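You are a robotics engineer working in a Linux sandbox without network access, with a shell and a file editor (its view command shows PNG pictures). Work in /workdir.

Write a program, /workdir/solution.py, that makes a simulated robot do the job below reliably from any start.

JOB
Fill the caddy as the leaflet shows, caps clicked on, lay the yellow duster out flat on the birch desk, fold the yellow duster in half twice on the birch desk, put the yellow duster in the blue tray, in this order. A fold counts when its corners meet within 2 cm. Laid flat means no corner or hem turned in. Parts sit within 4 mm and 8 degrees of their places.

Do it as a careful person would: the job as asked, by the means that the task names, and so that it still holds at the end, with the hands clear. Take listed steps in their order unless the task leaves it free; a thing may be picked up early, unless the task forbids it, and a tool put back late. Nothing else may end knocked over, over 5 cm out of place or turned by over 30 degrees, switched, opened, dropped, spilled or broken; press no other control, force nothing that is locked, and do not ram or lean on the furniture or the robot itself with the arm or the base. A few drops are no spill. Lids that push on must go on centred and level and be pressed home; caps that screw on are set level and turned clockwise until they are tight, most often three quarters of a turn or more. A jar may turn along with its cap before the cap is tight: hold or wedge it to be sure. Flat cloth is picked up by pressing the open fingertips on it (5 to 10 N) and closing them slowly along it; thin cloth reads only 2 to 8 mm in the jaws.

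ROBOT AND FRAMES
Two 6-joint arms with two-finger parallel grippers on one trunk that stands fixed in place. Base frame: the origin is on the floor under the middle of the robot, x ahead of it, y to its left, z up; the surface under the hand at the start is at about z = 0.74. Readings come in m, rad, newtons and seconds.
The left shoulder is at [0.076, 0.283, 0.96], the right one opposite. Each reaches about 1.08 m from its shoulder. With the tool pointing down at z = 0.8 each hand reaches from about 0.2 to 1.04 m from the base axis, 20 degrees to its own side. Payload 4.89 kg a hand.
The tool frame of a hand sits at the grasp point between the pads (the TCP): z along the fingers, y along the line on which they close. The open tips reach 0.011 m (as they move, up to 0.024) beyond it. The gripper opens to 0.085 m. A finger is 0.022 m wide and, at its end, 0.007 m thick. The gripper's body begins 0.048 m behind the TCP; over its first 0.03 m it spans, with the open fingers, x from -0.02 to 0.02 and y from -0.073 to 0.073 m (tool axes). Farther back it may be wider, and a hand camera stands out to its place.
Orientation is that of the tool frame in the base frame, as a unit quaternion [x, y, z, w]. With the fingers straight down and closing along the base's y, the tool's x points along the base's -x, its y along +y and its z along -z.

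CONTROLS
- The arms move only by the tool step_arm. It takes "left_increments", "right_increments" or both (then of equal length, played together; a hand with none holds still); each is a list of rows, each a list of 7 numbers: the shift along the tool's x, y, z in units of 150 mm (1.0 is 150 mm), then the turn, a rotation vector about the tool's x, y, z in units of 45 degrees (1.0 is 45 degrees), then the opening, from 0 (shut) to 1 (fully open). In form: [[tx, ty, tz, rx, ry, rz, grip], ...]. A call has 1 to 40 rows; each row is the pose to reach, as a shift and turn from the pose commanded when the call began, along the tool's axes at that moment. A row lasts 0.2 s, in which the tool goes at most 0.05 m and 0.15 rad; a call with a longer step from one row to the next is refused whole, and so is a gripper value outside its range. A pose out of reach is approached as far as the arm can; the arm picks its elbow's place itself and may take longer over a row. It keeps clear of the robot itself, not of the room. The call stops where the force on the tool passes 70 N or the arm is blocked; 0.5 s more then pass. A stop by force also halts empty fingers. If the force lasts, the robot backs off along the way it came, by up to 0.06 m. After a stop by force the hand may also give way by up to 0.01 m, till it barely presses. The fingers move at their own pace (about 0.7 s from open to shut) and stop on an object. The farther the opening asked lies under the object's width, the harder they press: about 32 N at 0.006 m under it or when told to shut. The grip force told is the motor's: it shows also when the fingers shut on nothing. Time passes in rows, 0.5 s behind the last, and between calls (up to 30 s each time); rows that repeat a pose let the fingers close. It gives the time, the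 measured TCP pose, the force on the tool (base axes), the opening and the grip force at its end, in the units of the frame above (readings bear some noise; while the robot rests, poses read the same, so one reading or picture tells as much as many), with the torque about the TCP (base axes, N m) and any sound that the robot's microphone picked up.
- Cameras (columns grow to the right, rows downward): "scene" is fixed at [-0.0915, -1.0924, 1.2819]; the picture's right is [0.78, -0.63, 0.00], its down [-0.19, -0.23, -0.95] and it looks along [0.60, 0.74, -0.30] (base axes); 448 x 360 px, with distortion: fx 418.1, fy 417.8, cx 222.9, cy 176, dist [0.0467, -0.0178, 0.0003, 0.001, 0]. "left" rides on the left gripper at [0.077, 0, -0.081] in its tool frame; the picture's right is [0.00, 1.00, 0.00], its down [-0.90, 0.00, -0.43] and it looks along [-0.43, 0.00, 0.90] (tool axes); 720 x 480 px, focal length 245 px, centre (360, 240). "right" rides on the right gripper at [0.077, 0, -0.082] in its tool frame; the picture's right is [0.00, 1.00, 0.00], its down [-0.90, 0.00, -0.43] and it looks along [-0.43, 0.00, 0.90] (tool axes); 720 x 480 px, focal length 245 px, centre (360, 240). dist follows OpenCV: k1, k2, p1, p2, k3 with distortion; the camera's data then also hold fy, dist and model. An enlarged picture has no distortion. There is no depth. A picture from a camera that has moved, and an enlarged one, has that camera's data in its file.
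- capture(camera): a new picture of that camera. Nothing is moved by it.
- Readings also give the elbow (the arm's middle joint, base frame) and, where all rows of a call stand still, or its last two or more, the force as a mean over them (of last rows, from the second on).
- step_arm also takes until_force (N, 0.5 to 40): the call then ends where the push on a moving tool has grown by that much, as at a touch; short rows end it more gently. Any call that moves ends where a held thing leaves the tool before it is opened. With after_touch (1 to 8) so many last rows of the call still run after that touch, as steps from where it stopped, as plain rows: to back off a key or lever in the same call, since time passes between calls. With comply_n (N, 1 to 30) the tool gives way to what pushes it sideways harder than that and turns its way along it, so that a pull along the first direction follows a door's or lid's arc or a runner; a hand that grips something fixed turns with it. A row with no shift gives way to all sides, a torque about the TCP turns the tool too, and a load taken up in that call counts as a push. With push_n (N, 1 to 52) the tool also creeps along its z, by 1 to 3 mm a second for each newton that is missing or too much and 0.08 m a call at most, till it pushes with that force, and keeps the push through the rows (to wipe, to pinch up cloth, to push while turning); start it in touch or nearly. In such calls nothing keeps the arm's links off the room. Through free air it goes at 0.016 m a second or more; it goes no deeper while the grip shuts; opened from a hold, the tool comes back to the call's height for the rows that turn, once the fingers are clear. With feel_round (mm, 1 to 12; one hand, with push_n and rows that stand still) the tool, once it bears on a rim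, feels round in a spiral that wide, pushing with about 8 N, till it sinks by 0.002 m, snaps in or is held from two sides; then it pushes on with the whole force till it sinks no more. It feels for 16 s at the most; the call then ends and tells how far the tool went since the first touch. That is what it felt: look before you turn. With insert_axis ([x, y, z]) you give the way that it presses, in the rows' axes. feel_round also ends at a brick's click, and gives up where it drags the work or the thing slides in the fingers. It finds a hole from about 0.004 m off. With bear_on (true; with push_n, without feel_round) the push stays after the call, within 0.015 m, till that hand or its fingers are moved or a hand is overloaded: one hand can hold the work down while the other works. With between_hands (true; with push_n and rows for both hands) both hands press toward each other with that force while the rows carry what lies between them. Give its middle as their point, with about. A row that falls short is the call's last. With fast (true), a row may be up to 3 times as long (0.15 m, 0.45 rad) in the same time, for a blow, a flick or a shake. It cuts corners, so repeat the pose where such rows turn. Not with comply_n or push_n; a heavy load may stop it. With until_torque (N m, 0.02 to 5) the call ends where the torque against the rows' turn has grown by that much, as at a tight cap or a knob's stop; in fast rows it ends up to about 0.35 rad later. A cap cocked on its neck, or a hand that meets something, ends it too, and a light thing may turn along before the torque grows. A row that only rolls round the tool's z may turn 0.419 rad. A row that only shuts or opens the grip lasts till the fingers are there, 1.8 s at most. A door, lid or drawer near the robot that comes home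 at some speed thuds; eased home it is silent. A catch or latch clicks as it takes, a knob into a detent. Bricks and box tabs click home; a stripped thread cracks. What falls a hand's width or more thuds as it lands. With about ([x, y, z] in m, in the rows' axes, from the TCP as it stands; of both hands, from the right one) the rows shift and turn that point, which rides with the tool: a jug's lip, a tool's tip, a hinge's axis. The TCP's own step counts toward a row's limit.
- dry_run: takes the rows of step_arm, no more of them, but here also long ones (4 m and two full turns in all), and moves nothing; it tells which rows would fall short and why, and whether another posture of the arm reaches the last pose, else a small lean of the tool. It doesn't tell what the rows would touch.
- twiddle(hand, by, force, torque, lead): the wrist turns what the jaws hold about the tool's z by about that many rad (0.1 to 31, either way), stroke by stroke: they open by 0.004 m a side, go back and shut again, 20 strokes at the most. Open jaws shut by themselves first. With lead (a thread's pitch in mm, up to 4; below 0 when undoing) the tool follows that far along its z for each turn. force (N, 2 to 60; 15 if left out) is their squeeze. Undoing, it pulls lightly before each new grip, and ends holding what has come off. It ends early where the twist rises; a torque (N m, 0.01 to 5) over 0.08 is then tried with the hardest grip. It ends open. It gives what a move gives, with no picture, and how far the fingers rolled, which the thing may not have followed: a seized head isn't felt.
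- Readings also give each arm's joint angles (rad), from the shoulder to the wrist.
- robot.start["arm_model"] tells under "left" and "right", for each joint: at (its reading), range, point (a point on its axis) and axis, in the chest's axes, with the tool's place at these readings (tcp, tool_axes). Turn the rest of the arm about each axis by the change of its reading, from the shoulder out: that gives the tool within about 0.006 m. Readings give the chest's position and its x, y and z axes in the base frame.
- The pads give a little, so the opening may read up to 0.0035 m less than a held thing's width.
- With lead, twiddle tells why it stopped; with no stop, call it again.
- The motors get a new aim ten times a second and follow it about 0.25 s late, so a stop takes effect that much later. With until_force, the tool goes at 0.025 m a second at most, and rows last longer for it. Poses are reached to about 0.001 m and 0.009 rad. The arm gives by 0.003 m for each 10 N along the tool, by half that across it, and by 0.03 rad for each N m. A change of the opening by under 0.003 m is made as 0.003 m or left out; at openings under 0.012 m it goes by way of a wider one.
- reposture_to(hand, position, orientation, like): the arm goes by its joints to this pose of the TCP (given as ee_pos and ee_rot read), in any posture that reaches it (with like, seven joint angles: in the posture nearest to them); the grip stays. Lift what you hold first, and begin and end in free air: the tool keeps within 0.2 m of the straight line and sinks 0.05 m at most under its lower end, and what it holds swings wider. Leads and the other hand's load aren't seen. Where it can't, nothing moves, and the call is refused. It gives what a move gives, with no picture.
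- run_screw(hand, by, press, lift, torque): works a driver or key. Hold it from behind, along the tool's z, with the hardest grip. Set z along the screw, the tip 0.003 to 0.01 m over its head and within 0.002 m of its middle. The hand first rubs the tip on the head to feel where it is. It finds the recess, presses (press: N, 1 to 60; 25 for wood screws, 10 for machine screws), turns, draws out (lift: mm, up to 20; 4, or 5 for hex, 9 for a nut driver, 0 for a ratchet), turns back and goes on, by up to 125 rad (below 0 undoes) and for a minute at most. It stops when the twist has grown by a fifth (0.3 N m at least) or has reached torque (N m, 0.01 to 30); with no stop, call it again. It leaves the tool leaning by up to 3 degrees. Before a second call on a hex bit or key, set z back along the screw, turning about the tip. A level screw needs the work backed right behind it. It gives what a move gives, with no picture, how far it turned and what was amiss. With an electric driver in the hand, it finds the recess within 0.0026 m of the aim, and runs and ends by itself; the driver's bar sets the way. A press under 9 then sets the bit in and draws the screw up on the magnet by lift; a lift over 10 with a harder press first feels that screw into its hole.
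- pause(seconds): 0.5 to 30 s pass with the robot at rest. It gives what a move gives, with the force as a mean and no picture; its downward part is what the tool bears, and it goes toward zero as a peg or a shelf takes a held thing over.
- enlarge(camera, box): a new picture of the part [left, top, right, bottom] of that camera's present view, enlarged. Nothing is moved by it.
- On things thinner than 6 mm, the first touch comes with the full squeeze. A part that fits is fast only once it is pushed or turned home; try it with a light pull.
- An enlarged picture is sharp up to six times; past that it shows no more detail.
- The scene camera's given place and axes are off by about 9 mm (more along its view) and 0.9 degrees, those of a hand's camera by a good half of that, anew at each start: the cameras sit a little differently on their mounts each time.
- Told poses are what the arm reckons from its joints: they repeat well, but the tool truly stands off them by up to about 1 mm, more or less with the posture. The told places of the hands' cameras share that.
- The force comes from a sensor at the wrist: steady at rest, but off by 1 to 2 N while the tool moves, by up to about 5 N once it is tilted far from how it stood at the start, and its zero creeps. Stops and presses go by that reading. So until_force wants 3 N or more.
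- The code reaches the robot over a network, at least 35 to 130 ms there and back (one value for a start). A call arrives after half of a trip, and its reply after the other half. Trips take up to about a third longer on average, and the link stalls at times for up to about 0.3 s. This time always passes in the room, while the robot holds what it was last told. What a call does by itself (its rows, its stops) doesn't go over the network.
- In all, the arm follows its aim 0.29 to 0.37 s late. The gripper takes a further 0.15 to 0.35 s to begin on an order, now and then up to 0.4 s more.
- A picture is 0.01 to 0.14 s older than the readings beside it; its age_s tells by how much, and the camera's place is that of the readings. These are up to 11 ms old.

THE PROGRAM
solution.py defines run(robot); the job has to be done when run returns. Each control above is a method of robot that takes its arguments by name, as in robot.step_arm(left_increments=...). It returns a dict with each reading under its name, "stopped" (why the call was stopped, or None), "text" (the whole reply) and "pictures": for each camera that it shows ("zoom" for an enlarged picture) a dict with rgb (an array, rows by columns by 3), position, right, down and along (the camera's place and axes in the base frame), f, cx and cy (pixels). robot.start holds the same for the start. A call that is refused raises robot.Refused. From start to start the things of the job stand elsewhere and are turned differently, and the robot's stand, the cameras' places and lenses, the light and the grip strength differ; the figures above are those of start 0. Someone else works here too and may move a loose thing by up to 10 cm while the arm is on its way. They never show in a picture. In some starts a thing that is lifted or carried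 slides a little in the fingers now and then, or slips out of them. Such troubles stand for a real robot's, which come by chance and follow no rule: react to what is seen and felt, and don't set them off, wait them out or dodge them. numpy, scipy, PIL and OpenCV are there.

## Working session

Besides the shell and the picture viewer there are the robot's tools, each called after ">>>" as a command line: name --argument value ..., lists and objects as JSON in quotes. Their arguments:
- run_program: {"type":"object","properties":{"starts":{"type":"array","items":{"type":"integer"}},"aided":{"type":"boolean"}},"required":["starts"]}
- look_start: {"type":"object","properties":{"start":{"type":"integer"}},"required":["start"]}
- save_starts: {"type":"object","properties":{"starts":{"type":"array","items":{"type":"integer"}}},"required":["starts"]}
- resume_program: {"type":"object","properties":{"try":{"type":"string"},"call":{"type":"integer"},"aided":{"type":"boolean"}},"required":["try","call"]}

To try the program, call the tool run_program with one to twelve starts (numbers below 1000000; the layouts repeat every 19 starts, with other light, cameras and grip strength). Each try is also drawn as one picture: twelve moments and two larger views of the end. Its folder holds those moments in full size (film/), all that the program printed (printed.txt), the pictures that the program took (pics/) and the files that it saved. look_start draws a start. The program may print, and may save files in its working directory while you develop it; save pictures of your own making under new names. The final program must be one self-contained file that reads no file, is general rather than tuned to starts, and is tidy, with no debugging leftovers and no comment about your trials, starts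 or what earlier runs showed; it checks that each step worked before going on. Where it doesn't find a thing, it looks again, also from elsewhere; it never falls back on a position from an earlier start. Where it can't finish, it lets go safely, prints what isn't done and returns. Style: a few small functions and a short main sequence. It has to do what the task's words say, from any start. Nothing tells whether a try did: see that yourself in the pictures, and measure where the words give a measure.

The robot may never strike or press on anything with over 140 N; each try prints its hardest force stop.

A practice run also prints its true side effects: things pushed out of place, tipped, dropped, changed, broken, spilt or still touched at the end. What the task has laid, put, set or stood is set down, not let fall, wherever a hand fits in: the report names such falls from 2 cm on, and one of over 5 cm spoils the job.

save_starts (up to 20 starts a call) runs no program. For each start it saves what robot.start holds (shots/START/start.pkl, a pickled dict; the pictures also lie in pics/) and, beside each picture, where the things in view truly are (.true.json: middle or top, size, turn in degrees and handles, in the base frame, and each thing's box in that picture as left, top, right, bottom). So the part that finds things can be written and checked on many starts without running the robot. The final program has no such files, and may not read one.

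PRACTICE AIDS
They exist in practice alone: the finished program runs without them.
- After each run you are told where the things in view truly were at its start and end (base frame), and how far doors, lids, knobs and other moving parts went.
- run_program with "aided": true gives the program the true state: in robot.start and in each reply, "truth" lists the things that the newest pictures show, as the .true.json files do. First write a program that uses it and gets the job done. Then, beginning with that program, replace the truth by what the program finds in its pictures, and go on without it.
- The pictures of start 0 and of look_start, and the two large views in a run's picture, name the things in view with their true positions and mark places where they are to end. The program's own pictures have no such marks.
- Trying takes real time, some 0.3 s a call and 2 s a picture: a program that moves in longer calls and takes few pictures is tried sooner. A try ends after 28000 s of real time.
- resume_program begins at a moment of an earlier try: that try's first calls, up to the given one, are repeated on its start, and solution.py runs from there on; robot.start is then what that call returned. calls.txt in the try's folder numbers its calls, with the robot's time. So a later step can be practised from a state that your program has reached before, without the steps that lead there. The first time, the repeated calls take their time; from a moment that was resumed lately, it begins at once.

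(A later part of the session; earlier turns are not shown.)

```bash
cd /workdir && cat src/h_fold.py src/z_main.py tools/build.sh
```

```text
# ---------------------------------------------------------------- folding and stowing

HALF = SIDE / 2
DEPTH = 0.026
BEARING = 1.45
SKEW = 0.62
# The fingertips' ways from the desk's edge: travel and height in halves of the cloth's length, and the hand's roll.
LIFT = (0.29, 0.36, 0.45), (0.58, 0.71, 0.9)
FOLD = *LIFT, (0.98, 0.97, 1.5), (1.28, 0.755, 1.85), (1.6, 0.52, 2.2), (1.905, 0.26, 2.55)
TURN_OVER = *LIFT, (0.75, 1.3, 1.4), (0.5, 2.25, 1.57), *[(0.17, 2.25, 1.57)] * 4, (0.17, 2.0, 1.57), (1.7, 0.55, 2.2), (2.24, 0.26, 2.55)


class Rumpled(Exception):
    """The duster has lost its shape and has to be laid out again."""


def see_sheet(arms, lane, length, width, slack=0.028):
    """The corners of the folded duster, if it has this size."""
    outline = see_cloth(arms, lane)
    gaps(f'{length} {width}')  # dev
    if not is_sheet(outline, length, width, slack):
        raise Rumpled
    return corners_of(outline)


def sides_of(corners):
    """For each hand the near and the far end of the sheet's side."""
    return {"left": corners[[3, 2]], "right": corners[[0, 1]]}


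def turn_right(arms, corners, end, aside=None):
    """Turn the folded duster by a quarter turn."""
    shove(arms, corners.mean(0), heading(axis_of(corners)), end, -np.pi / 2, aside)


def tips_at(place, yaw, gap, lean, finger=0.0):
    """The pose at which the fingertips' middle is at the place, or with `finger` the tip of the lower finger."""
    hand_pose = backed(pose(place, yaw, gap, lean), fingertip(gap))
    across = attitude(hand_pose).apply([0, 1, 0])
    return but(hand_pose, finger * np.sign(across[Z]) * across * gap / 2)


def pointing(hand, tip, bearing, lean, gap=0.0, roll=0.0):
    """A hand leaning toward the bearing (mirrored for the left one), its lower fingertip at `tip`, rolled about its fingers."""
    side = -SIDES[hand]
    return tips_at(tip, side * (bearing - np.pi / 2 - roll), gap, lean * np.cross(towards(side * bearing), UP), 1.0)


def at_edge(arms, lane, length, width, work, *details):
    """Shove the duster till its near end juts over the desk's edge, for the work that takes it by that end."""
    lengths, overhang = length, 0.021 if length == SIDE else 0.025
    for attempt in range(7):
        corners = see_sheet(arms, lane, length, width, 0.05)
        sides, goal = corners[[1, 2]] - corners[[0, 3]], np.array([lane.edge - overhang, lane.middle[Y] - 0.01, DESK])
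        if attempt == 0:
            lengths = np.clip(norm(sides) - 0.002, length - 0.006, length + 0.004)[:, None]
        corners[[0, 3]] = near = corners[[1, 2]] - lengths * unit(sides)
        slant = heading(near[1] - near[0]) - np.pi / 2 if width == SIDE else heading(axis_of(corners))
        log('EDGE', r3(near[:, X] - goal[X]), r3(near[:, Y].mean() - goal[Y]), round(heading(axis_of(corners)), 3), round(slant, 3))  # dev
        if abs(near[:, X] - goal[X]).max() > 0.004 + 0.002 * attempt or abs(near[:, Y].mean() - goal[Y]) > 0.025:
            aside = (0, 0.11, 0) if width == SIDE else None
            shove(arms, near.mean(0) + 0.06 * towards(slant), slant, goal + (0.06, 0, 0), -0.25 * slant * (width < length), aside)
        elif work(arms, lane, corners, *details):
            return
    raise Rumpled


def take_overhang(arms, tips):
    """Come from the side and take the corners that jut over the desk's edge by their faces. True if all hands hold."""
    def at(out=0.0, aside=0.0, height=0.0, gap=0.07):
        return {hand: pointing(hand, tip + (-out, SIDES[hand] * aside, height), BEARING, 1.05, gap) for hand, tip in tips.items()}

    above, under = [at(0.007, 0.06, 0.12), at(0.007, 0.06, 0.04)], [at(0.007, 0.06, -0.033), at(0.007, 0, -0.033), at(0.002, 0, -0.006), at()]
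    if together(arms, above) and together(arms, under, step=0.005, until_force=7):
        state(arms, 'under')  # dev
        together(arms, [at(gap=gap) for gap in (0.05, 0.035, 0.025, 0.018, 0.012, 0.006, 0, 0)])
        state(arms, 'gripped')  # dev
        if all(0.0007 < arms.now[hand + "_opening"] < 0.014 for hand in tips):
            return True
    opened = {hand: but(arms.aim[hand], gap=0.05) for hand in tips}
    together(arms, [opened, {hand: but(p, (-0.012, SIDES[hand] * 0.06, 0)) for hand, p in opened.items()}], step=0.015)
    return False


def overhanging(lane, hand, near, far):
    """Where a fingertip goes to take the end of this side."""
    along = unit(far - near)
    inside = far - SIDES[hand] * DEPTH * np.cross(UP, along)
    return inside + along * (lane.edge - 0.014 - inside[X]) / along[X] - 0.001 * UP


def fold_way(hand, tip, near, far, way, last_lean, gap=0.0):
    """The poses that carry a fingertip from the near end of a side to over the far end, the hand rolling with the cloth."""
    along = unit(far - near)
    half = (far + near - 2 * tip) @ along / 2
    return [pointing(hand, tip + half * (travel * along + height * UP), BEARING + 0.095 * travel, np.interp(travel, (0.5, 1.5), (1.05, last_lean)), gap, roll)
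            for travel, height, roll in way]


def lay_over(arms, lane, corners, way):
    """Take the overhanging end by its corners and carry it over to the far side."""
    tips, ways, opened = {}, {}, {}
    for hand, (near, far) in sides_of(corners).items():
        tips[hand] = overhanging(lane, hand, near, far)
        for lean in np.arange(1.05, 0.3, -0.1):
            ways[hand] = fold_way(hand, tips[hand], near, far, way, lean)
            last = fold_way(hand, tips[hand], near, far, way, lean, 0.02)[-1]
            opened[hand] = [last, last, but(backed(last, 0.025), (0.005, SIDES[hand] * 0.02, 0))]
            if min(clearance(p, [lane, *lane.things]) for p in ways[hand][2:] + opened[hand]) > 0.008:
                break
        log('LEAN', hand, round(lean, 2))  # dev
    if not take_overhang(arms, tips):
        return False
    arms.move(**ways, step=0.025)
    state(arms, 'laid')  # dev
    arms.move(**opened, step=0.01)
    return True


def see_tray(arms):
    """The tray's middle and turn, and the view that shows it."""
    for x, y in ((0.62, 0.0), (0.52, -0.1), (0.68, 0.05)):
        let_go(arms)
        together(arms, [{"left": pose((x, y, 1.14)), "right": pose((0.3, -0.65, 1.05), gap=PINCH)}])
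        view = arms.look([0, 0, 450, 300])
        if (outline := outline_of(view, "blue", DESK + 0.02)) is not None:
            middle, size, angle = cv2.minAreaRect(outline[:, :2].astype(np.float32))
            SEEN[0] += 1; snap(view, f'look{SEEN[0]}'); log('TRAY', r3(middle), r3(size), round(angle, 1))  # dev
            if abs(np.subtract(size, 0.255)).max() < 0.025:
                return np.r_[middle, DESK], np.radians(angle), view
    raise Trouble("the tray wasn't found")


def trailing(tip, bearing, lean, skew):
    """The right hand's pose at which the held packet's diagonal leaves the fingertips with this bearing and lean."""
    turn = attitude(pointing("right", tip, bearing, lean)) * Rotation.from_rotvec((0, skew, 0))
    return backed(pose_of(tip, turn, 0.0), fingertip(0.0))


def way_into(tray, diagonal):
    """The poses that draw the hanging packet down along a diagonal of the tray."""
    along = towards(diagonal)
    end = tray - 0.08 * along + 0.016 * np.cross(UP, along)
    way = (0.27, 0.29, -0.1, SKEW), (0.25, 0.235, -0.1, SKEW), (0.17, 0.15, 0.1, SKEW), (0.06, 0.07, 0.4, SKEW), (0.0, 0.022, 0.5, SKEW - 0.12)
    return [trailing(end + back * along + height * UP, diagonal, lean, skew) for back, height, lean, skew in way]


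def stow(arms, lane, corners):
    """Take the folded duster by its four corners, which lie at the near right, and draw it down into the tray."""
    tray, turn, _ = see_tray(arms)
    diagonals = sorted(wrap(turn + np.pi / 4 + np.pi / 2 * np.arange(4) - 1.4) + 1.4, key=lambda diagonal: abs(diagonal - 1.4))
    diagonal = max(diagonals, key=lambda diagonal: all(reaches("right", p) for p in way_into(tray, diagonal)))
    make_way(arms, "right")
    tip = overhanging(lane, "right", *sides_of(corners)["right"]) + (0, 0.004, 0)
    if not take_overhang(arms, {"right": tip}):
        return False
    way = way_into(tray, diagonal)
    arms.move(right=[trailing(tip + shift, BEARING - skew, lean, skew) for shift, lean, skew in
                     (((0, 0, 0.03), 1.05, 0), ((0.03, 0.03, 0.12), 0.7, 0.3), ((0.09, 0.09, 0.26), 0.0, SKEW))] + way[:1] + way[:-1], step=0.025)
    arms.move(right=way[-1:], step=0.01, until_force=8)
    opened = but(arms.aim["right"], gap=0.024)
    arms.move(right=[opened, opened, but(backed(opened, 0.05), -0.015 * towards(diagonal))], step=0.012)
    return True


def check_tray(arms):
    """The duster has to lie folded and wholly inside the tray."""
    tray, turn, view = see_tray(arms)
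    outline = outline_of(view, "yellow", DESK + 0.01)
    gaps('tray')  # dev
    if outline is None or not is_sheet(outline, HALF, HALF, 0.025):
        raise Rumpled
    log('INSIDE', abs((outline - tray) @ np.transpose([towards(turn), towards(turn + np.pi / 2)])).max())  # dev
    if abs((outline - tray) @ np.transpose([towards(turn), towards(turn + np.pi / 2)])).max() > 0.125:
        raise Rumpled


def lay_flat(arms, lane):
    """Open the duster out till it lies flat and square in the lane. A corner tucked under is stroked out from the other face."""
    drawn, widest, stale, slack, turned = None, 0.0, 0, 0.01, False
    while arms.now["t"] < PATIENCE:
        outline = see_cloth(arms, lane)
        corners, share = corners_of(outline), area(outline) / SIDE ** 2
        nearly = is_sheet(outline, SIDE, SIDE, 0.024) and norm(corners.mean(0) - lane.middle) < 0.08 and abs(heading(axis_of(corners))) < 0.2
        if nearly:
            outline = smooth_corners(arms, lane, outline)
            if is_sheet(outline, SIDE, SIDE, slack):
                return
            slack = min(slack + 0.0005, 0.013)
        if turned := nearly and not turned:
            log('  pair 0 flip')  # dev
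            at_edge(arms, lane, SIDE, SIDE, lay_over, TURN_OVER)
            continue
        widest, stale = (share, 0) if share > 1.1 * widest else (widest, stale + 1)
        if stale > (3 if widest < 0.75 else 6):
            drawn, widest, stale = None, 0.0, 0
        elif share > 0.9:
            drawn = np.zeros(3)
        drawn = open_out(arms, lane, outline, drawn, stale * (0.3 if share > 0.9 else 1))
    raise Trouble("the duster couldn't be laid flat and folded")


def check_fold(arms, lane, length, width):
    corners = see_sheet(arms, lane, length, width)
    for k in (0, 1):
        zoom(arms, corners[k], corners, f'{length}_{k}')  # dev


def put_duster_away(arms, lane):
    while True:
        try:
            lay_flat(arms, lane)
            at_edge(arms, lane, SIDE, SIDE, lay_over, FOLD)
            turn_right(arms, see_sheet(arms, lane, HALF, SIDE), lane.middle, (-0.055, 0.085, 0))
            check_fold(arms, lane, SIDE, HALF)
            at_edge(arms, lane, SIDE, HALF, lay_over, FOLD)
            turn_right(arms, see_sheet(arms, lane, HALF, HALF), lane.middle - (0.07, 0, 0))
            check_fold(arms, lane, HALF, HALF)
            at_edge(arms, lane, HALF, HALF, stow)
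            return check_tray(arms)
        except Rumpled:
            print("The duster doesn't lie as it should; it is laid out again.")
            log('RUMPLED')  # dev


# ---------------------------------------------------------------- the job

def withdraw(arms):
    """Set down whatever a hand still holds, and lift both hands clear."""
    for hand in SIDES:
        if arms.now[hand + "_grasp_force"] > 5 and arms.now[hand + "_opening"] > 0.001:
            arms.move(**{hand: [but(arms.aim[hand], z=TOUCH, gap=0.0)]}, step=0.005, until_force=5)
            arms.move(**{hand: [but(arms.aim[hand], gap=0.06)] * 2})
    together(arms, [{hand: lifted(p, 0.95) for hand, p in arms.aim.items()}])


def run(robot):
    robot = Counted(robot)  # dev
    arms, undone = Arms(robot), "filling the caddy and putting the duster away"
    try:
        park(arms)
        bench = Bench(meet_caddy(arms), {}, {}, [])
        log('MOUNT', View.mount.tolist(), View.birch.tolist())  # dev
        survey(arms, bench)
        fill_caddy(arms, bench)
        undone = "putting the duster away"
        log('FILLED', CALLS[0], arms.now['t'], r3(bench.caddy.middle), round(bench.caddy.yaw, 3))  # dev
        put_duster_away(arms, Lane(bench.things()))
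        print("Done.")
    except (Trouble, robot.Refused) as trouble:
        print(f"Not done: {undone} ({trouble}).")
        import traceback; log(traceback.format_exc())  # dev
    withdraw(arms)
#!/bin/bash
# usage: build.sh main.py
cd /workdir/src; cat a_head.py dev.py b_view.py c_models.py d_arms.py e_survey.py $(ls f_*.py g_*.py h_*.py 2>/dev/null) $1 > ../solution.py; python3 -m py_compile ../solution.py; python3 -m pyflakes ../solution.py 2>/dev/null
```

```bash
cd /workdir && cat src/b_view.py src/d_arms.py src/e_survey.py
```

```text
# ---------------------------------------------------------------- pictures

CAMERA = np.array([0.077, 0, -0.081])


class View:
    """A picture of the left hand's camera. Its mount error and the desk's colour are shared."""
    mount = np.zeros(6)
    birch = np.ones(3)

    def __init__(self, picture, place, turn):
        self.rgb = cv2.GaussianBlur(picture["rgb"].astype(np.float32), (0, 0), 0.9)
        self.told_eye = place + turn.apply(CAMERA)
        self.told_axes = np.array([picture[k] for k in ("right", "down", "along")])
        self.f, self.centre = picture["f"], np.array([picture["cx"], picture["cy"]])
        self.masks = {}

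    @property
    def eye(self):
        return self.told_eye + View.mount[:3] @ self.told_axes

    @property
    def axes(self):
        return Rotation.from_rotvec(View.mount[3:]).as_matrix().T @ self.told_axes

    def project(self, points):
        seen = (points - self.eye) @ self.axes.T
        return self.centre + self.f * seen[..., :2] / np.maximum(seen[..., 2:], 1e-3)

    def on_plane(self, pixels, z):
        rays = np.c_[(pixels - self.centre) / self.f, np.ones(len(pixels))] @ self.axes
        return self.eye + rays * ((z - self.eye[2]) / np.minimum(rays[:, 2], -1e-3))[:, None]

    def mask(self, colour):
        if not self.masks:
            red, green, blue = np.log((self.rgb + 4) / (View.birch + 4)).transpose(2, 0, 1)
            for name, mask in colours(red - green, blue - green, green).items():
                self.masks[name] = cv2.morphologyEx(mask.astype(np.float32), cv2.MORPH_OPEN, np.ones((3, 3)))
        return self.masks[colour]

    def colours_at(self, points):
        return self.rgb[tuple(np.clip(self.project(points)[:, ::-1].astype(int), 0, np.array(self.rgb.shape[:2]) - 1).T)]

    def shows(self, colour, points):
        """1 where the points have this colour, 0 where they have another, 0.5 where they can't be seen."""
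        mask, pixels = self.mask(colour), self.project(points)
        inside = ((pixels >= 0) & (pixels < mask.shape[::-1])).all(-1)
        column, row = np.moveaxis(np.where(inside[..., None], pixels, 0).astype(int), -1, 0)
        return np.where(inside, mask[row, column], 0.5)

    def explain(self, hull, colours):
        """Take a thing's pixels out of these colours' masks, so that nothing else is seen in them."""
        for colour in colours:
            cv2.fillConvexPoly(self.mask(colour), cv2.convexHull(self.project(hull).astype(np.int32)), 0.5)

    def edges(self, pixels, normals, reach):
        """The strongest edge near each pixel along its normal, and how clear it is (0 to 1)."""
        steps = np.linspace(-reach, reach, 41)
        places = (pixels[:, None] + normals[:, None] * steps[:, None] - 0.5).astype(np.float32)
        strip = cv2.remap(self.rgb, places[..., 0], places[..., 1], cv2.INTER_LINEAR, borderValue=(np.nan,) * 3)
        slope = np.nan_to_num(norm(ndimage.gaussian_filter1d(strip, max(1, 20 / reach), axis=1, order=1))) * 20 / reach
        peak = (slope[:, 1:-1] >= slope[:, :-2]) & (slope[:, 1:-1] >= slope[:, 2:])
        best = (peak * (np.sqrt(slope) * np.exp(-(steps / reach) ** 2))[:, 1:-1]).argmax(1) + 1
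        before, at, after = (slope[np.arange(len(best)), best + k] for k in (-1, 0, 1))
        between = np.clip(0.5 * (before - after) / np.minimum(before - 2 * at + after, -1e-6), -1, 1)
        return pixels + normals * (steps[best] + between * reach / 20)[:, None], np.clip(at / 4 - 0.25, 0, 1) * peak.any(1)


def colours(warm, cool, light):
    """Colour masks from log ratios to the desk: red to green, blue to green, and green itself."""
    return {
        "birch": (abs(warm) < 0.12) & (abs(cool) < 0.13) & (light > -0.6),
        "clutter": (cool > 0.13) | (abs(warm) > 0.3),
        "yellow": (-cool - 1.5 * warm > 0.24) & (abs(warm) < 0.25) & (cool < -0.2) & (light > -2.3),
        "red": warm > 0.42,
        "green": (warm < -0.27) & (cool < 0.08),
        "blue": (cool > 0.42) & (warm < -0.33) | (cool > 0.39) & (warm < -0.12) & (light < -0.45),
        "white": (warm > -0.21) & (warm < -0.05) & (cool > 0.05) & (cool < 0.28) & (light > -0.55),
        "brown": (warm > -0.04) & (warm < 0.16) & (abs(cool) < 0.14) & (light < -0.33),
        "dark": (warm > -0.23) & (warm < 0.05) & (cool > 0.1) & (cool < 0.36) & (light < -0.38),
    }


# ---------------------------------------------------------------- the arms

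JAW = 0.085
SIDES = {"left": 1, "right": -1}
FINGERS_DOWN = Rotation.from_quat([0, 1, 0, 0])


def pose(place, yaw=0.0, gap=JAW, lean=(0.0, 0.0)):
    """A hand's place, lean (a level rotation vector), yaw and opening. At yaw 0 the camera is on the robot's side."""
    return np.r_[place[:3], lean[:2], yaw, gap].astype(float)


def but(old, shift=(0, 0, 0), z=None, gap=None):
    new = old + np.r_[shift, np.zeros(4)]
    new[Z], new[GAP] = new[Z] if z is None else z, new[GAP] if gap is None else gap
    return new


def attitude(hand_pose):
    return Rotation.from_rotvec(np.r_[hand_pose[3:5], 0]) * Rotation.from_rotvec(UP * hand_pose[YAW]) * FINGERS_DOWN


def pose_of(place, turn, gap):
    down = turn.apply(UP)
    lean = unit(np.cross(-UP, down)) * np.arccos(np.clip(-down[2], -1, 1))
    return pose(place, (Rotation.from_rotvec(-lean) * turn * FINGERS_DOWN.inv()).as_rotvec()[2], gap, lean)


def reaches(hand, hand_pose):
    """Whether the wrist stays within the arm's length and off the shoulder, and the last joint within its range."""
    wrist = hand_pose[:3] - 0.242 * attitude(hand_pose).apply(UP) - (0.06, 0.42 * SIDES[hand], 0.96)
    out = np.sqrt(max(norm(wrist[:2]) ** 2 - 0.127 ** 2, 0))
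    swing = heading(wrist) + SIDES[hand] * np.arctan2(0.127, out)
    within = out > 0.23 and np.hypot(out, wrist[2] + 0.1) < 0.9 and np.hypot(out - 0.1, wrist[2] + 0.1) < 0.795
    return within and abs(hand_pose[YAW] - swing) < 2.95


def fingertip(gap):
    """How far the fingertips reach beyond the TCP."""
    return 0.024 - 0.013 * (gap / JAW) ** 2


def hand_shape(gap):
    """Balls (x, y, z and radius, in the tool's frame) that cover the fingers, the gripper's body and its camera."""
    tip, inner = fingertip(gap), gap / 2
    finger = [(x, inner + 0.004, z, 0.004) for x in (-0.007, 0, 0.007) for z in np.arange(tip - 0.004, -0.016, -0.006)]
    finger += [(x, inner + 0.01, tip - 0.042, 0.01) for x in (-0.005, 0.005)] + [(0, inner + 0.016, tip - 0.06, 0.017)]
    finger += [(0, y, -0.068, 0.02) for y in (0.012, 0.032, 0.053)]
    body = [(0, 0, z, 0.045) for z in (-0.122, -0.16, -0.2, -0.25)] + [(0.05, 0, -0.11, 0.025), (0.083, 0, -0.097, 0.03)]
    return np.vstack([finger, np.multiply(finger, (1, -1, 1, 1)), body])


def clearance(hand_pose, things):
    """The least distance from the hand to the things."""
    balls = hand_shape(hand_pose[GAP])
    centres = hand_pose[:3] + attitude(hand_pose).apply(balls[:, :3])
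    return min([(thing.distance(centres) - balls[:, 3]).min() for thing in things], default=1.0)


class Arms:
    """Moves the hands along poses given in the base frame."""

    def __init__(self, robot):
        self.robot, self.now, self.snapped = robot, robot.start, False
        if 'left_ee_pos' not in self.now: self.now = robot.pause(seconds=0.5)  # dev
        self.aim = {hand: self.read(hand) for hand in SIDES}

    def read(self, hand):
        return pose_of(self.now[hand + "_ee_pos"], Rotation.from_quat(self.now[hand + "_ee_rot"]), self.now[hand + "_opening"])

    def force(self, hand):
        return np.array(self.now[hand + "_contact_force"])

    def paths(self, ways, step):
        """The ways of the hands, cut into steps that a row allows."""
        ways = {hand: np.vstack([self.aim[hand], way]) for hand, way in ways.items()}
        legs = np.array([np.diff(way, axis=0) for way in ways.values()])
        counts = np.maximum(norm(legs[..., :3]) / step, (norm(legs[..., 3:5]) + abs(legs[..., YAW])) / 0.145).max(0).astype(int) + 1
        marks = np.concatenate([k + np.arange(1, count + 1) / count for k, count in enumerate(counts)])
        return {hand: np.c_[np.transpose([np.interp(marks, np.arange(len(way)), column) for column in way.T[:GAP]]),
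                            way[np.ceil(marks - 1e-9).astype(int), GAP]] for hand, way in ways.items()}

    def rows(self, paths):
        rows = {}
        for hand, path in paths.items():
            start, back = self.aim[hand][:3], attitude(self.aim[hand]).inv()
            rows[hand + "_increments"] = [np.r_[back.apply(p[:3] - start) / 0.15, (back * attitude(p)).as_rotvec() / (np.pi / 4),
                                                np.clip(p[GAP] / JAW, 0, 1)].tolist() for p in path]
        return rows

    def move(self, step=0.045, **options):
        """Follow the poses listed for `left` and `right`. False where the move was stopped or fell short."""
        paths = self.paths({hand: options.pop(hand) for hand in SIDES if hand in options}, step)
        while True:
            left_over = min(map(len, paths.values()))
            turned = np.max([norm(p[:, 3:5] - self.aim[h][3:5]) + abs(p[:, YAW] - self.aim[h][YAW]) for h, p in paths.items()], axis=0)
            count = min(40, left_over, np.r_[turned > 2.9, True].argmax())
            self.now = self.robot.step_arm(**self.rows({hand: path[:count] for hand, path in paths.items()}), **options)
            arrived, self.snapped = not self.now["stopped"], self.snapped or "heard: snap" in self.now["text"]
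            for hand, path in paths.items():
                wanted, reached = path[count - 1], but(self.read(hand), gap=path[count - 1][GAP])
                reached[YAW] = wanted[YAW] + wrap(reached[YAW] - wanted[YAW])
                off = max(norm((reached - wanted)[:3]), 0.13 * norm((reached - wanted)[3:]))
                note(self, hand, count, wanted, reached)  # dev
                pressing = norm(self.force(hand)) > 6 and not self.now["stopped"] and "push_n" not in options
                self.aim[hand] = wanted if pressing else reached if off > 0.0015 else (wanted + reached) / 2
                arrived = arrived and ("push_n" in options or off < 0.015)
            if not arrived or count == left_over:
                return arrived
            paths = self.paths({hand: path[count:] for hand, path in paths.items()}, step)

    def look(self, box=None):
        reply = self.robot.enlarge(camera="left", box=[int(v) for v in box]) if box else self.robot.capture(camera="left")
        TRUTH[:] = reply.get('truth', TRUTH)  # dev
        return View(reply["pictures"]["zoom" if box else "left"], self.read("left")[:3], attitude(self.read("left")))

    def look_at(self, point, size):
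        """An enlarged picture that shows `size` metres round the point."""
        x, y, z = attitude(self.aim["left"]).inv().apply(point - self.aim["left"][:3]) - CAMERA
        depth = max(0.9 * z - 0.43 * x, 0.05)
        half = np.clip(245 * size / 2 / depth, 40, 240) * np.array([1.5, 1])
        middle = np.clip((360, 240) + 245 * np.array([y, -0.9 * x - 0.43 * z]) / depth, half, (720, 480) - half)
        return self.look([*(middle - half), *(middle + half)])


# ---------------------------------------------------------------- filling the caddy

WIDE = [150, 0, 570, 280]
LOOKOUTS = (0.59, 0.41), (0.6, 0.55), (0.57, 0.28), (0.7, 0.4), (0.5, 0.47), (0.62, 0.12)


def park(arms, y=-0.4):
    arms.move(right=[but(arms.aim["right"], z=max(arms.aim["right"][Z], 0.85)), pose((0.5, y, 1.05))])


def circle(arms, middle, turn=0.0):
    """Three views from high up, of the desk round `middle`."""
    views = []
    for yaw in (1.4 + turn, turn, turn - 1.4):
        place = np.r_[middle[:2], 1.11] - 0.05 * towards(yaw)
        arms.move(left=[but(arms.aim["left"], z=max(arms.aim["left"][Z], 0.95)), pose(place, yaw)])
        views.append(arms.look(WIDE))
    return views


def meet_caddy(arms):
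    """Learn the desk's colour, find the caddy and, on it, how the camera sits on the hand."""
    for middle in ((0.62, 0.35), (0.62, 0.15), (0.6, 0.55), (0.66, 0.35)):
        arms.move(left=[pose((*middle, 1.12))])
        view = arms.look([120, 0, 600, 320])
        desk = view.colours_at(np.c_[RANDOM.uniform((0.47, 0.0), (0.85, 0.55), (3000, 2)), np.full(3000, DESK)])
        View.birch = np.median(desk[(desk[:, 0] > 1.05 * desk[:, 2]) & (desk[:, 2] > 0.5 * desk[:, 1])], axis=0)
        caddy = find_caddy(view, (0.02, 0.02, 0.02, 0, 0, 0.2))
        if caddy:
            views = []
            for z, yaw in ((1.04, 1.3), (0.92, 1.6), (0.92, 0.0), (0.92, -1.6), (1.04, -1.3)):
                arms.move(left=[pose((*caddy.middle[:2], z), yaw)] * 2)
                views.append(arms.look_at(caddy.middle, 0.21))
            if caddy := calibrate(views):
                return caddy
    raise Trouble("the caddy wasn't found")


def explain(views, things):
    for view in views:
        for thing in things:
            if isinstance(thing, Caddy):
                view.explain(thing.hull(0.006), ("dark", "brown"))
            else:
                view.explain(thing.hull(0.002), {*thing.solid.paints, "dark"} - {None})


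def survey(arms, bench, attempt=0):
    """Find all parts that are not yet in the caddy; each attempt looks from elsewhere."""
    views = bench.views = circle(arms, LOOKOUTS[attempt % len(LOOKOUTS)], 0.4 * (attempt % 2))
    bench.loose.clear()
    explain(views, bench.things())
    for solid in (BLOWER, MISTER, TUBE, BRUSH, BLUE_CAP, GREEN_CAP):
        if solid not in bench.placed and (part := find_part(solid, views, bench.things())):
            bench.loose[solid] = part
            explain(views, [part])
            compare('survey', part)  # dev
```

```bash
cd /workdir && cat src/f_caddy.py
```

```text
BOARD = DESK + 0.006
FLOOR = DESK + 0.005
CARRY = 0.88
GRIPS = {MISTER: 0.058, TUBE: 0.055, BRUSH: 0.058, BLOWER: 0.055, BLUE_CAP: 0.017, GREEN_CAP: 0.014}
SEATS = {BLUE_CAP: (MISTER, 0.082, 0.094), GREEN_CAP: (TUBE, 0.072, 0.081)}
ORDER = MISTER, TUBE, BLUE_CAP, GREEN_CAP, BRUSH, BLOWER
SPINS = np.linspace(-np.pi, np.pi, 36, endpoint=False)


@dataclass
class Bench:
    """Where the caddy and its parts were last seen."""
    caddy: Caddy
    loose: dict
    placed: dict
    views: list

    def things(self, *but_for):
        return [self.caddy] + [part for solid, part in {**self.loose, **self.placed}.items() if solid not in but_for]


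@dataclass
class Fingers:
    """The fingers, as something that hides what lies behind it."""
    hand_pose: np.ndarray

    def holds(self, points):
        x, y, z = np.moveaxis((points - self.hand_pose[:3]) @ attitude(self.hand_pose).as_matrix(), -1, 0)
        return (abs(x) < 0.014) & (abs(y) > self.hand_pose[GAP] / 2 - 0.002) & (z < 0.026)


def tipping(start, end):
    """The least rotation that takes one direction to the other."""
    normal = np.cross(start, end) + (1e-9, 0, 0)
    return Rotation.from_rotvec(unit(normal) * np.arctan2(norm(normal), start @ end))


def holding(held, foot, axis, spin, gap):
    """The hand's pose at which a part, given in the tool's frame, has this foot and axis."""
    turn = tipping(UP, axis) * Rotation.from_rotvec(UP * spin) * tipping(FINGERS_DOWN.apply(held.axis), UP) * FINGERS_DOWN
    return pose_of(foot - turn.apply(held.foot), turn, gap)


def carried(hand_pose, held):
    return Part(held.solid, hand_pose[:3] + attitude(hand_pose).apply(held.foot), attitude(hand_pose).apply(held.axis))


def in_hand(hand_pose, part):
    back = attitude(hand_pose).inv()
    return Part(part.solid, back.apply(part.foot - hand_pose[:3]), back.apply(part.axis))


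def backed(hand_pose, by):
    return but(hand_pose, -by * attitude(hand_pose).apply(UP))


def lifted(hand_pose, z):
    return but(hand_pose, z=max(hand_pose[Z], z))


def room(hand_pose, things, ground):
    """How clear the hand is, up to 12 mm, of the things and the ground, here and on its way in."""
    if norm(hand_pose[3:5]) > 1.0 or not all(reaches("left", p) for p in (hand_pose, backed(hand_pose, 0.06), but(hand_pose, z=0.96))):
        return -1.0
    balls = hand_shape(hand_pose[GAP])
    above = (hand_pose[Z] + attitude(hand_pose).apply(balls[:, :3])[:, Z] - balls[:, 3]).min() - ground
    return min(0.012, 3 * (above - 0.001), *(clearance(backed(hand_pose, by), things) for by in (0, 0.03, 0.06)))


def plan_grasp(part, things):
    """The best pose to take a part at, such that the hand can then hold it upright or, failing that, level; and its worth."""
    solid, ground, options = part.solid, max(part.hull()[:, Z].min(), DESK), []
    gap = 2 * solid.radii.max() + 0.016
    level = GRIPS[solid] if part.tilt < 2.2 else solid.length - GRIPS[solid]
    leans = (0.0, 0.3, 0.55) if part.tilt < 0.5 else (0.4, 0.65, 0.9, 1.6) if part.tilt < 2.2 else (2.25, 2.45)
    for lean in {*leans, *np.negative(leans)}:
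        for depth in (0.012, 0.018) if part.tilt > 0.5 else (0.012,):
            axis = np.array([np.sin(lean), 0, -np.cos(lean)])
            held = Part(solid, depth * UP - level * axis, axis)
            for spin in SPINS:
                grasp = holding(held, part.foot, part.axis, spin, gap)
                uneven = abs(attitude(grasp).apply([0, 1, 0])[Z])
                if uneven < 0.3 and (clear := room(grasp, things, ground)) > 0:
                    cost = 0.01 * abs(lean) + 0.004 * norm(grasp[3:5]) + 0.01 * uneven + 0.3 * depth + 0.0005 * abs(grasp[YAW])
                    options.append((grasp, clear - cost - 0.005 * (abs(lean) > 1)))
    return max(options, key=lambda option: option[1], default=(None, -1.0))


def plan_spin(held, foot, things, liked):
    """The spin about the upright at which the hand has most room to set the held part's foot there, and that room."""
    gap = 2 * held.solid.radii.max() + 0.012
    worths = [room(holding(held, foot, UP, spin, gap), things, DESK) - 0.002 * abs(wrap(spin - liked)) for spin in SPINS]
    return SPINS[np.argmax(worths)], max(worths)


def settled(part, views, others):
    """A part that is nearly upright stands on the desk or on the board."""
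    if part.tilt > 0.13:
        return part
    foot = np.r_[part.middle[:2], BOARD if part.foot[Z] > DESK + 0.003 else DESK]
    return refine(Part(part.solid, foot, UP), views, others, (0.01, 0.01, 0, 0, 0, 0), (3, 2, 1))[0]


def walk_round(arms, middle, z, size):
    """Three views of what lies at `middle`, from all round."""
    views = []
    for yaw in np.array([2.0, 0, -2.0]) * (1 if arms.aim["left"][YAW] > 0 else -1):
        arms.move(left=[lifted(arms.aim["left"], z), pose(np.r_[middle[:2], z] - 0.02 * towards(yaw), yaw)])
        views.append(arms.look_at(middle, size))
    return views


def look_closely(arms, bench, solid):
    """Look at a loose part from near by. Where it isn't there, search the desk again."""
    for attempt in range(8):
        if expected := bench.loose.get(solid):
            views = walk_round(arms, expected.middle, 0.92, 0.2)
            explain(views, bench.things(solid))
            if part := find_part(solid, views, bench.things(solid), expected):
                compare('close', part); keep(views, solid, bench)  # dev
                bench.loose[solid] = settled(part, views, bench.things(solid))
                compare('settled', bench.loose[solid])  # dev
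                return bench.loose[solid]
        survey(arms, bench, attempt)
    raise Trouble(f"the {solid.name} wasn't found")


def take(arms, bench, part):
    """Grasp a part and lift it. Gives it in the tool's frame, or None."""
    solid, (grasp, worth) = part.solid, plan_grasp(part, bench.things(part.solid))
    log('grasp', solid.name, round(worth, 4), grasp is not None and r3(grasp))  # dev
    if grasp is None:
        raise Trouble(f"there is no room to take the {solid.name}")
    over = backed(grasp, solid.length - GRIPS[solid] + 0.045)
    arms.move(left=[lifted(arms.aim["left"], 0.92), lifted(over, 0.92), over, over])
    seen, rating = rated(part, [arms.look_at(part.middle, 0.15)], bench.things(solid), reaches=(2, 1))
    log('still', round(rating, 2), r3((seen.middle - part.middle) * 1e3, 1))  # dev
    if rating < 0.7:
        return None
    if not arms.move(left=[grasp], step=0.005, until_force=5):
        arms.move(left=[backed(arms.aim["left"], 0.004)])
    here = arms.aim["left"]
    if norm(here[:3] - grasp[:3]) < 0.009:
        arms.move(left=[but(here, gap=2 * solid.radius(GRIPS[solid]) + 0.004), but(here, gap=0.0), but(here, gap=0.0)])
        held = in_hand(arms.read("left"), part)
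        if grips(arms, solid):
            arms.move(left=[but(here, 0.03 * UP, gap=0.0)], step=0.012)
            del bench.loose[solid]
            return Part(solid, held.foot * (1, 0, 1), unit(held.axis * (1, 0, 1)))
    arms.move(left=[but(here, gap=grasp[GAP]), but(here, gap=grasp[GAP]), over])
    return None


def grips(arms, solid):
    return arms.now["left_opening"] > 0.8 * solid.radius(GRIPS[solid])


def carry(arms, held, goal):
    """Carry the held part to high over the goal. False if it was lost on the way."""
    start = arms.aim["left"]
    height = max(p[Z] + CARRY - carried(p, held).hull()[:, Z].min() for p in (start, goal))
    arms.move(left=[lifted(start, height), lifted(goal, height), lifted(goal, height)], step=0.035)
    return grips(arms, held.solid)


def lower(arms, goal, early):
    """Sink to the goal, the last part slowly and only till a touch. Gives the height that is left."""
    arms.move(left=[but(goal, early * UP)] * 2, step=0.02)
    arms.move(left=[but(goal, -0.004 * UP)], step=0.003, until_force=4)
    return arms.read("left")[Z] - goal[Z]


def release(arms, solid):
    eased = but(arms.aim["left"], z=arms.read("left")[Z] + 0.0005)
    opened = but(eased, gap=2 * solid.radii.max() + 0.012)
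    away = backed(opened, solid.length - GRIPS[solid] + 0.03)
    arms.move(left=[eased, eased, opened, opened, away, lifted(away, 0.92)], step=0.03)


def free_spot(bench, held, liked):
    """A bare place on the desk where the held part can be stood, and the hand's pose for it."""
    spots = np.stack(np.meshgrid(np.arange(0.5, 0.76, 0.02), np.arange(0.1, 0.63, 0.02), [DESK]), -1).reshape(-1, 3)
    ring = spots[:, None] + np.array([0.035 * towards(angle) for angle in SPINS[::4]] + [np.zeros(3)])
    bare = np.max([view.shows("birch", ring) for view in bench.views], axis=0).min(1) == 1
    distances = np.min([thing.distance(spots + 0.02 * UP) for thing in bench.things()], axis=0)
    worths = np.minimum(distances, 0.1) - 0.1 * norm(spots - bench.caddy.middle) - ~bare
    for foot in spots[np.argsort(-worths)[:10]]:
        spin, worth = plan_spin(held, foot, bench.things(), liked)
        if worth > 0:
            break
    return holding(held, foot, UP, spin, 0.0)


def lying_spot(bench, held):
    """The hand's pose that lays the held part on its side, turned the way in which it is best taken again."""
    flank = np.cross(held.axis, (0, -np.sign(held.axis[X]), 0))
    lying = Part(held.solid, held.middle - flank * held.solid.radii.max(), flank)
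    goals = [free_spot(bench, lying, liked) for liked in SPINS[3::6]]
    return max(goals, key=lambda goal: plan_grasp(carried(goal, held), bench.things())[1])


def stand_up(arms, bench, held):
    """Stand the held part on the desk. One that the hand can't hold upright is laid on its side, to be taken anew."""
    goal = free_spot(bench, held, 0.0) if held.axis[Z] < -0.3 else lying_spot(bench, held)
    log('spot', r3(goal))  # dev
    if carry(arms, held, goal):
        lower(arms, but(goal, -0.004 * UP), 0.03)
        bench.loose[held.solid] = carried(arms.aim["left"], held)
        release(arms, held.solid)


def home(bench, solid):
    """Where the part's foot belongs, and how deep that is under the rim that it has to pass."""
    if solid in SEATS:
        owner, seat, rim = SEATS[solid]
        return bench.placed[owner].at(seat), rim - seat
    return np.r_[bench.caddy.at(HOLES[solid][0])[:2], FLOOR], CADDY_TOP - FLOOR


def track_caddy(bench, views, hiding=()):
    """Fit the caddy anew; what stands in it goes with it."""
    old, others = bench.caddy, [*bench.placed.values(), *bench.loose.values(), *hiding]
    new, met = refine(old, views, others, (0.01, 0.01, 0, 0, 0, 0.1), (5, 4, 3, 2, 1.2, 0.8))
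    compare(f'tracked {met:.2f}', new)  # dev
    if met < 0.5:
        new = find_caddy(views[-1], (0.02, 0.02, 0, 0, 0, 0.2), hiding) or old
    turn = Rotation.from_rotvec(UP * (new.yaw - old.yaw))
    if norm(new.hull() - old.hull()).max() > 0.002:
        bench.placed = {s: Part(s, new.middle + turn.apply(p.foot - old.middle), turn.apply(p.axis)) for s, p in bench.placed.items()}
    bench.caddy = new


def fit_in(arms, bench, held):
    """Put the held part into its hole or, if it is a cap, press it on till it snaps. False if it is still in the hand."""
    solid = held.solid
    spin, _ = plan_spin(held, home(bench, solid)[0], bench.things(), bench.caddy.yaw + np.pi)
    if not carry(arms, held, holding(held, home(bench, solid)[0], UP, spin, 0.0)):
        return True
    here = arms.read("left")
    track_caddy(bench, [view := arms.look_at(bench.caddy.middle, 0.3)], [Fingers(here), carried(here, held)])
    compare('reckoned', carried(here, held)); picture(view, 'hover', [bench.caddy, carried(here, held)], [Fingers(here)])  # dev
    foot, depth = home(bench, solid)
    goal = holding(held, foot, UP, spin, 0.0)
    arms.move(left=[lifted(goal, here[Z])])
    arms.snapped = False
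    short = lower(arms, goal, depth + 0.02)
    log('SHORT', solid.name, round(1000 * short, 1))  # dev
    if short > depth - 0.002 and not arms.snapped:
        arms.move(left=[arms.aim["left"]] * 3, push_n=10, feel_round=4, insert_axis=attitude(goal).inv().apply(-UP).tolist())
        log('SHORT', solid.name, round(1000 * (arms.read('left')[Z] - goal[Z]), 1))  # dev
        if arms.read("left")[Z] - goal[Z] > short - 0.003 and not arms.snapped:
            return False
    for deeper in (0.009, 0.015):
        if solid in CAPS and not arms.snapped:
            arms.move(left=[but(arms.aim["left"], z=goal[Z] - deeper)], step=0.002, until_force=30)
            log('SHORT', solid.name, round(1000 * (arms.read('left')[Z] - goal[Z]), 1), arms.force('left'))  # dev
    bench.placed[solid] = Part(solid, foot, UP)
    release(arms, solid)
    return True


def check_caddy(arms, bench):
    """Look at the caddy from all round. What doesn't sit in its place counts as loose again."""
    views = walk_round(arms, bench.caddy.middle + 0.04 * UP, 0.95, 0.22)
    track_caddy(bench, views)
    capped = [SEATS[cap][0] for cap in CAPS if cap in bench.placed]
    for solid in [solid for solid in ORDER if solid in bench.placed and solid not in capped]:
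        part, rating = rated(bench.placed.pop(solid), views, bench.things(), slack=(0.004,) * 3 + (0.05,) * 3)
        foot = home(bench, solid)[0]
        compare(f'placed {rating:.2f} {r3((part.foot - foot) * 1e3, 1)}', part)  # dev
        if rating > 0.6 and norm(part.foot - foot) < 0.005 and part.tilt < 0.15:
            bench.placed[solid] = Part(solid, part.foot + part.axis * (foot[Z] - part.foot[Z]), part.axis)
        else:
            bench.loose[solid] = part
    picture(views[1], 'check', bench.things())  # dev


def fill_caddy(arms, bench):
    for attempt in range(16):
        in_the_way = [solid for solid, part in bench.loose.items() if bench.caddy.distance(part.hull()).min() < 0.01]
        waiting = [solid for solid in ORDER if solid not in bench.placed]
        if not waiting:
            return
        part = look_closely(arms, bench, (in_the_way + waiting)[0])
        if held := take(arms, bench, part):
            if part.tilt > 0.5 or part.solid is not waiting[0] or not fit_in(arms, bench, held):
                stand_up(arms, bench, held)
            if part.tilt < 0.5 or in_the_way:
                check_caddy(arms, bench)
    raise Trouble("the caddy couldn't be filled")
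```

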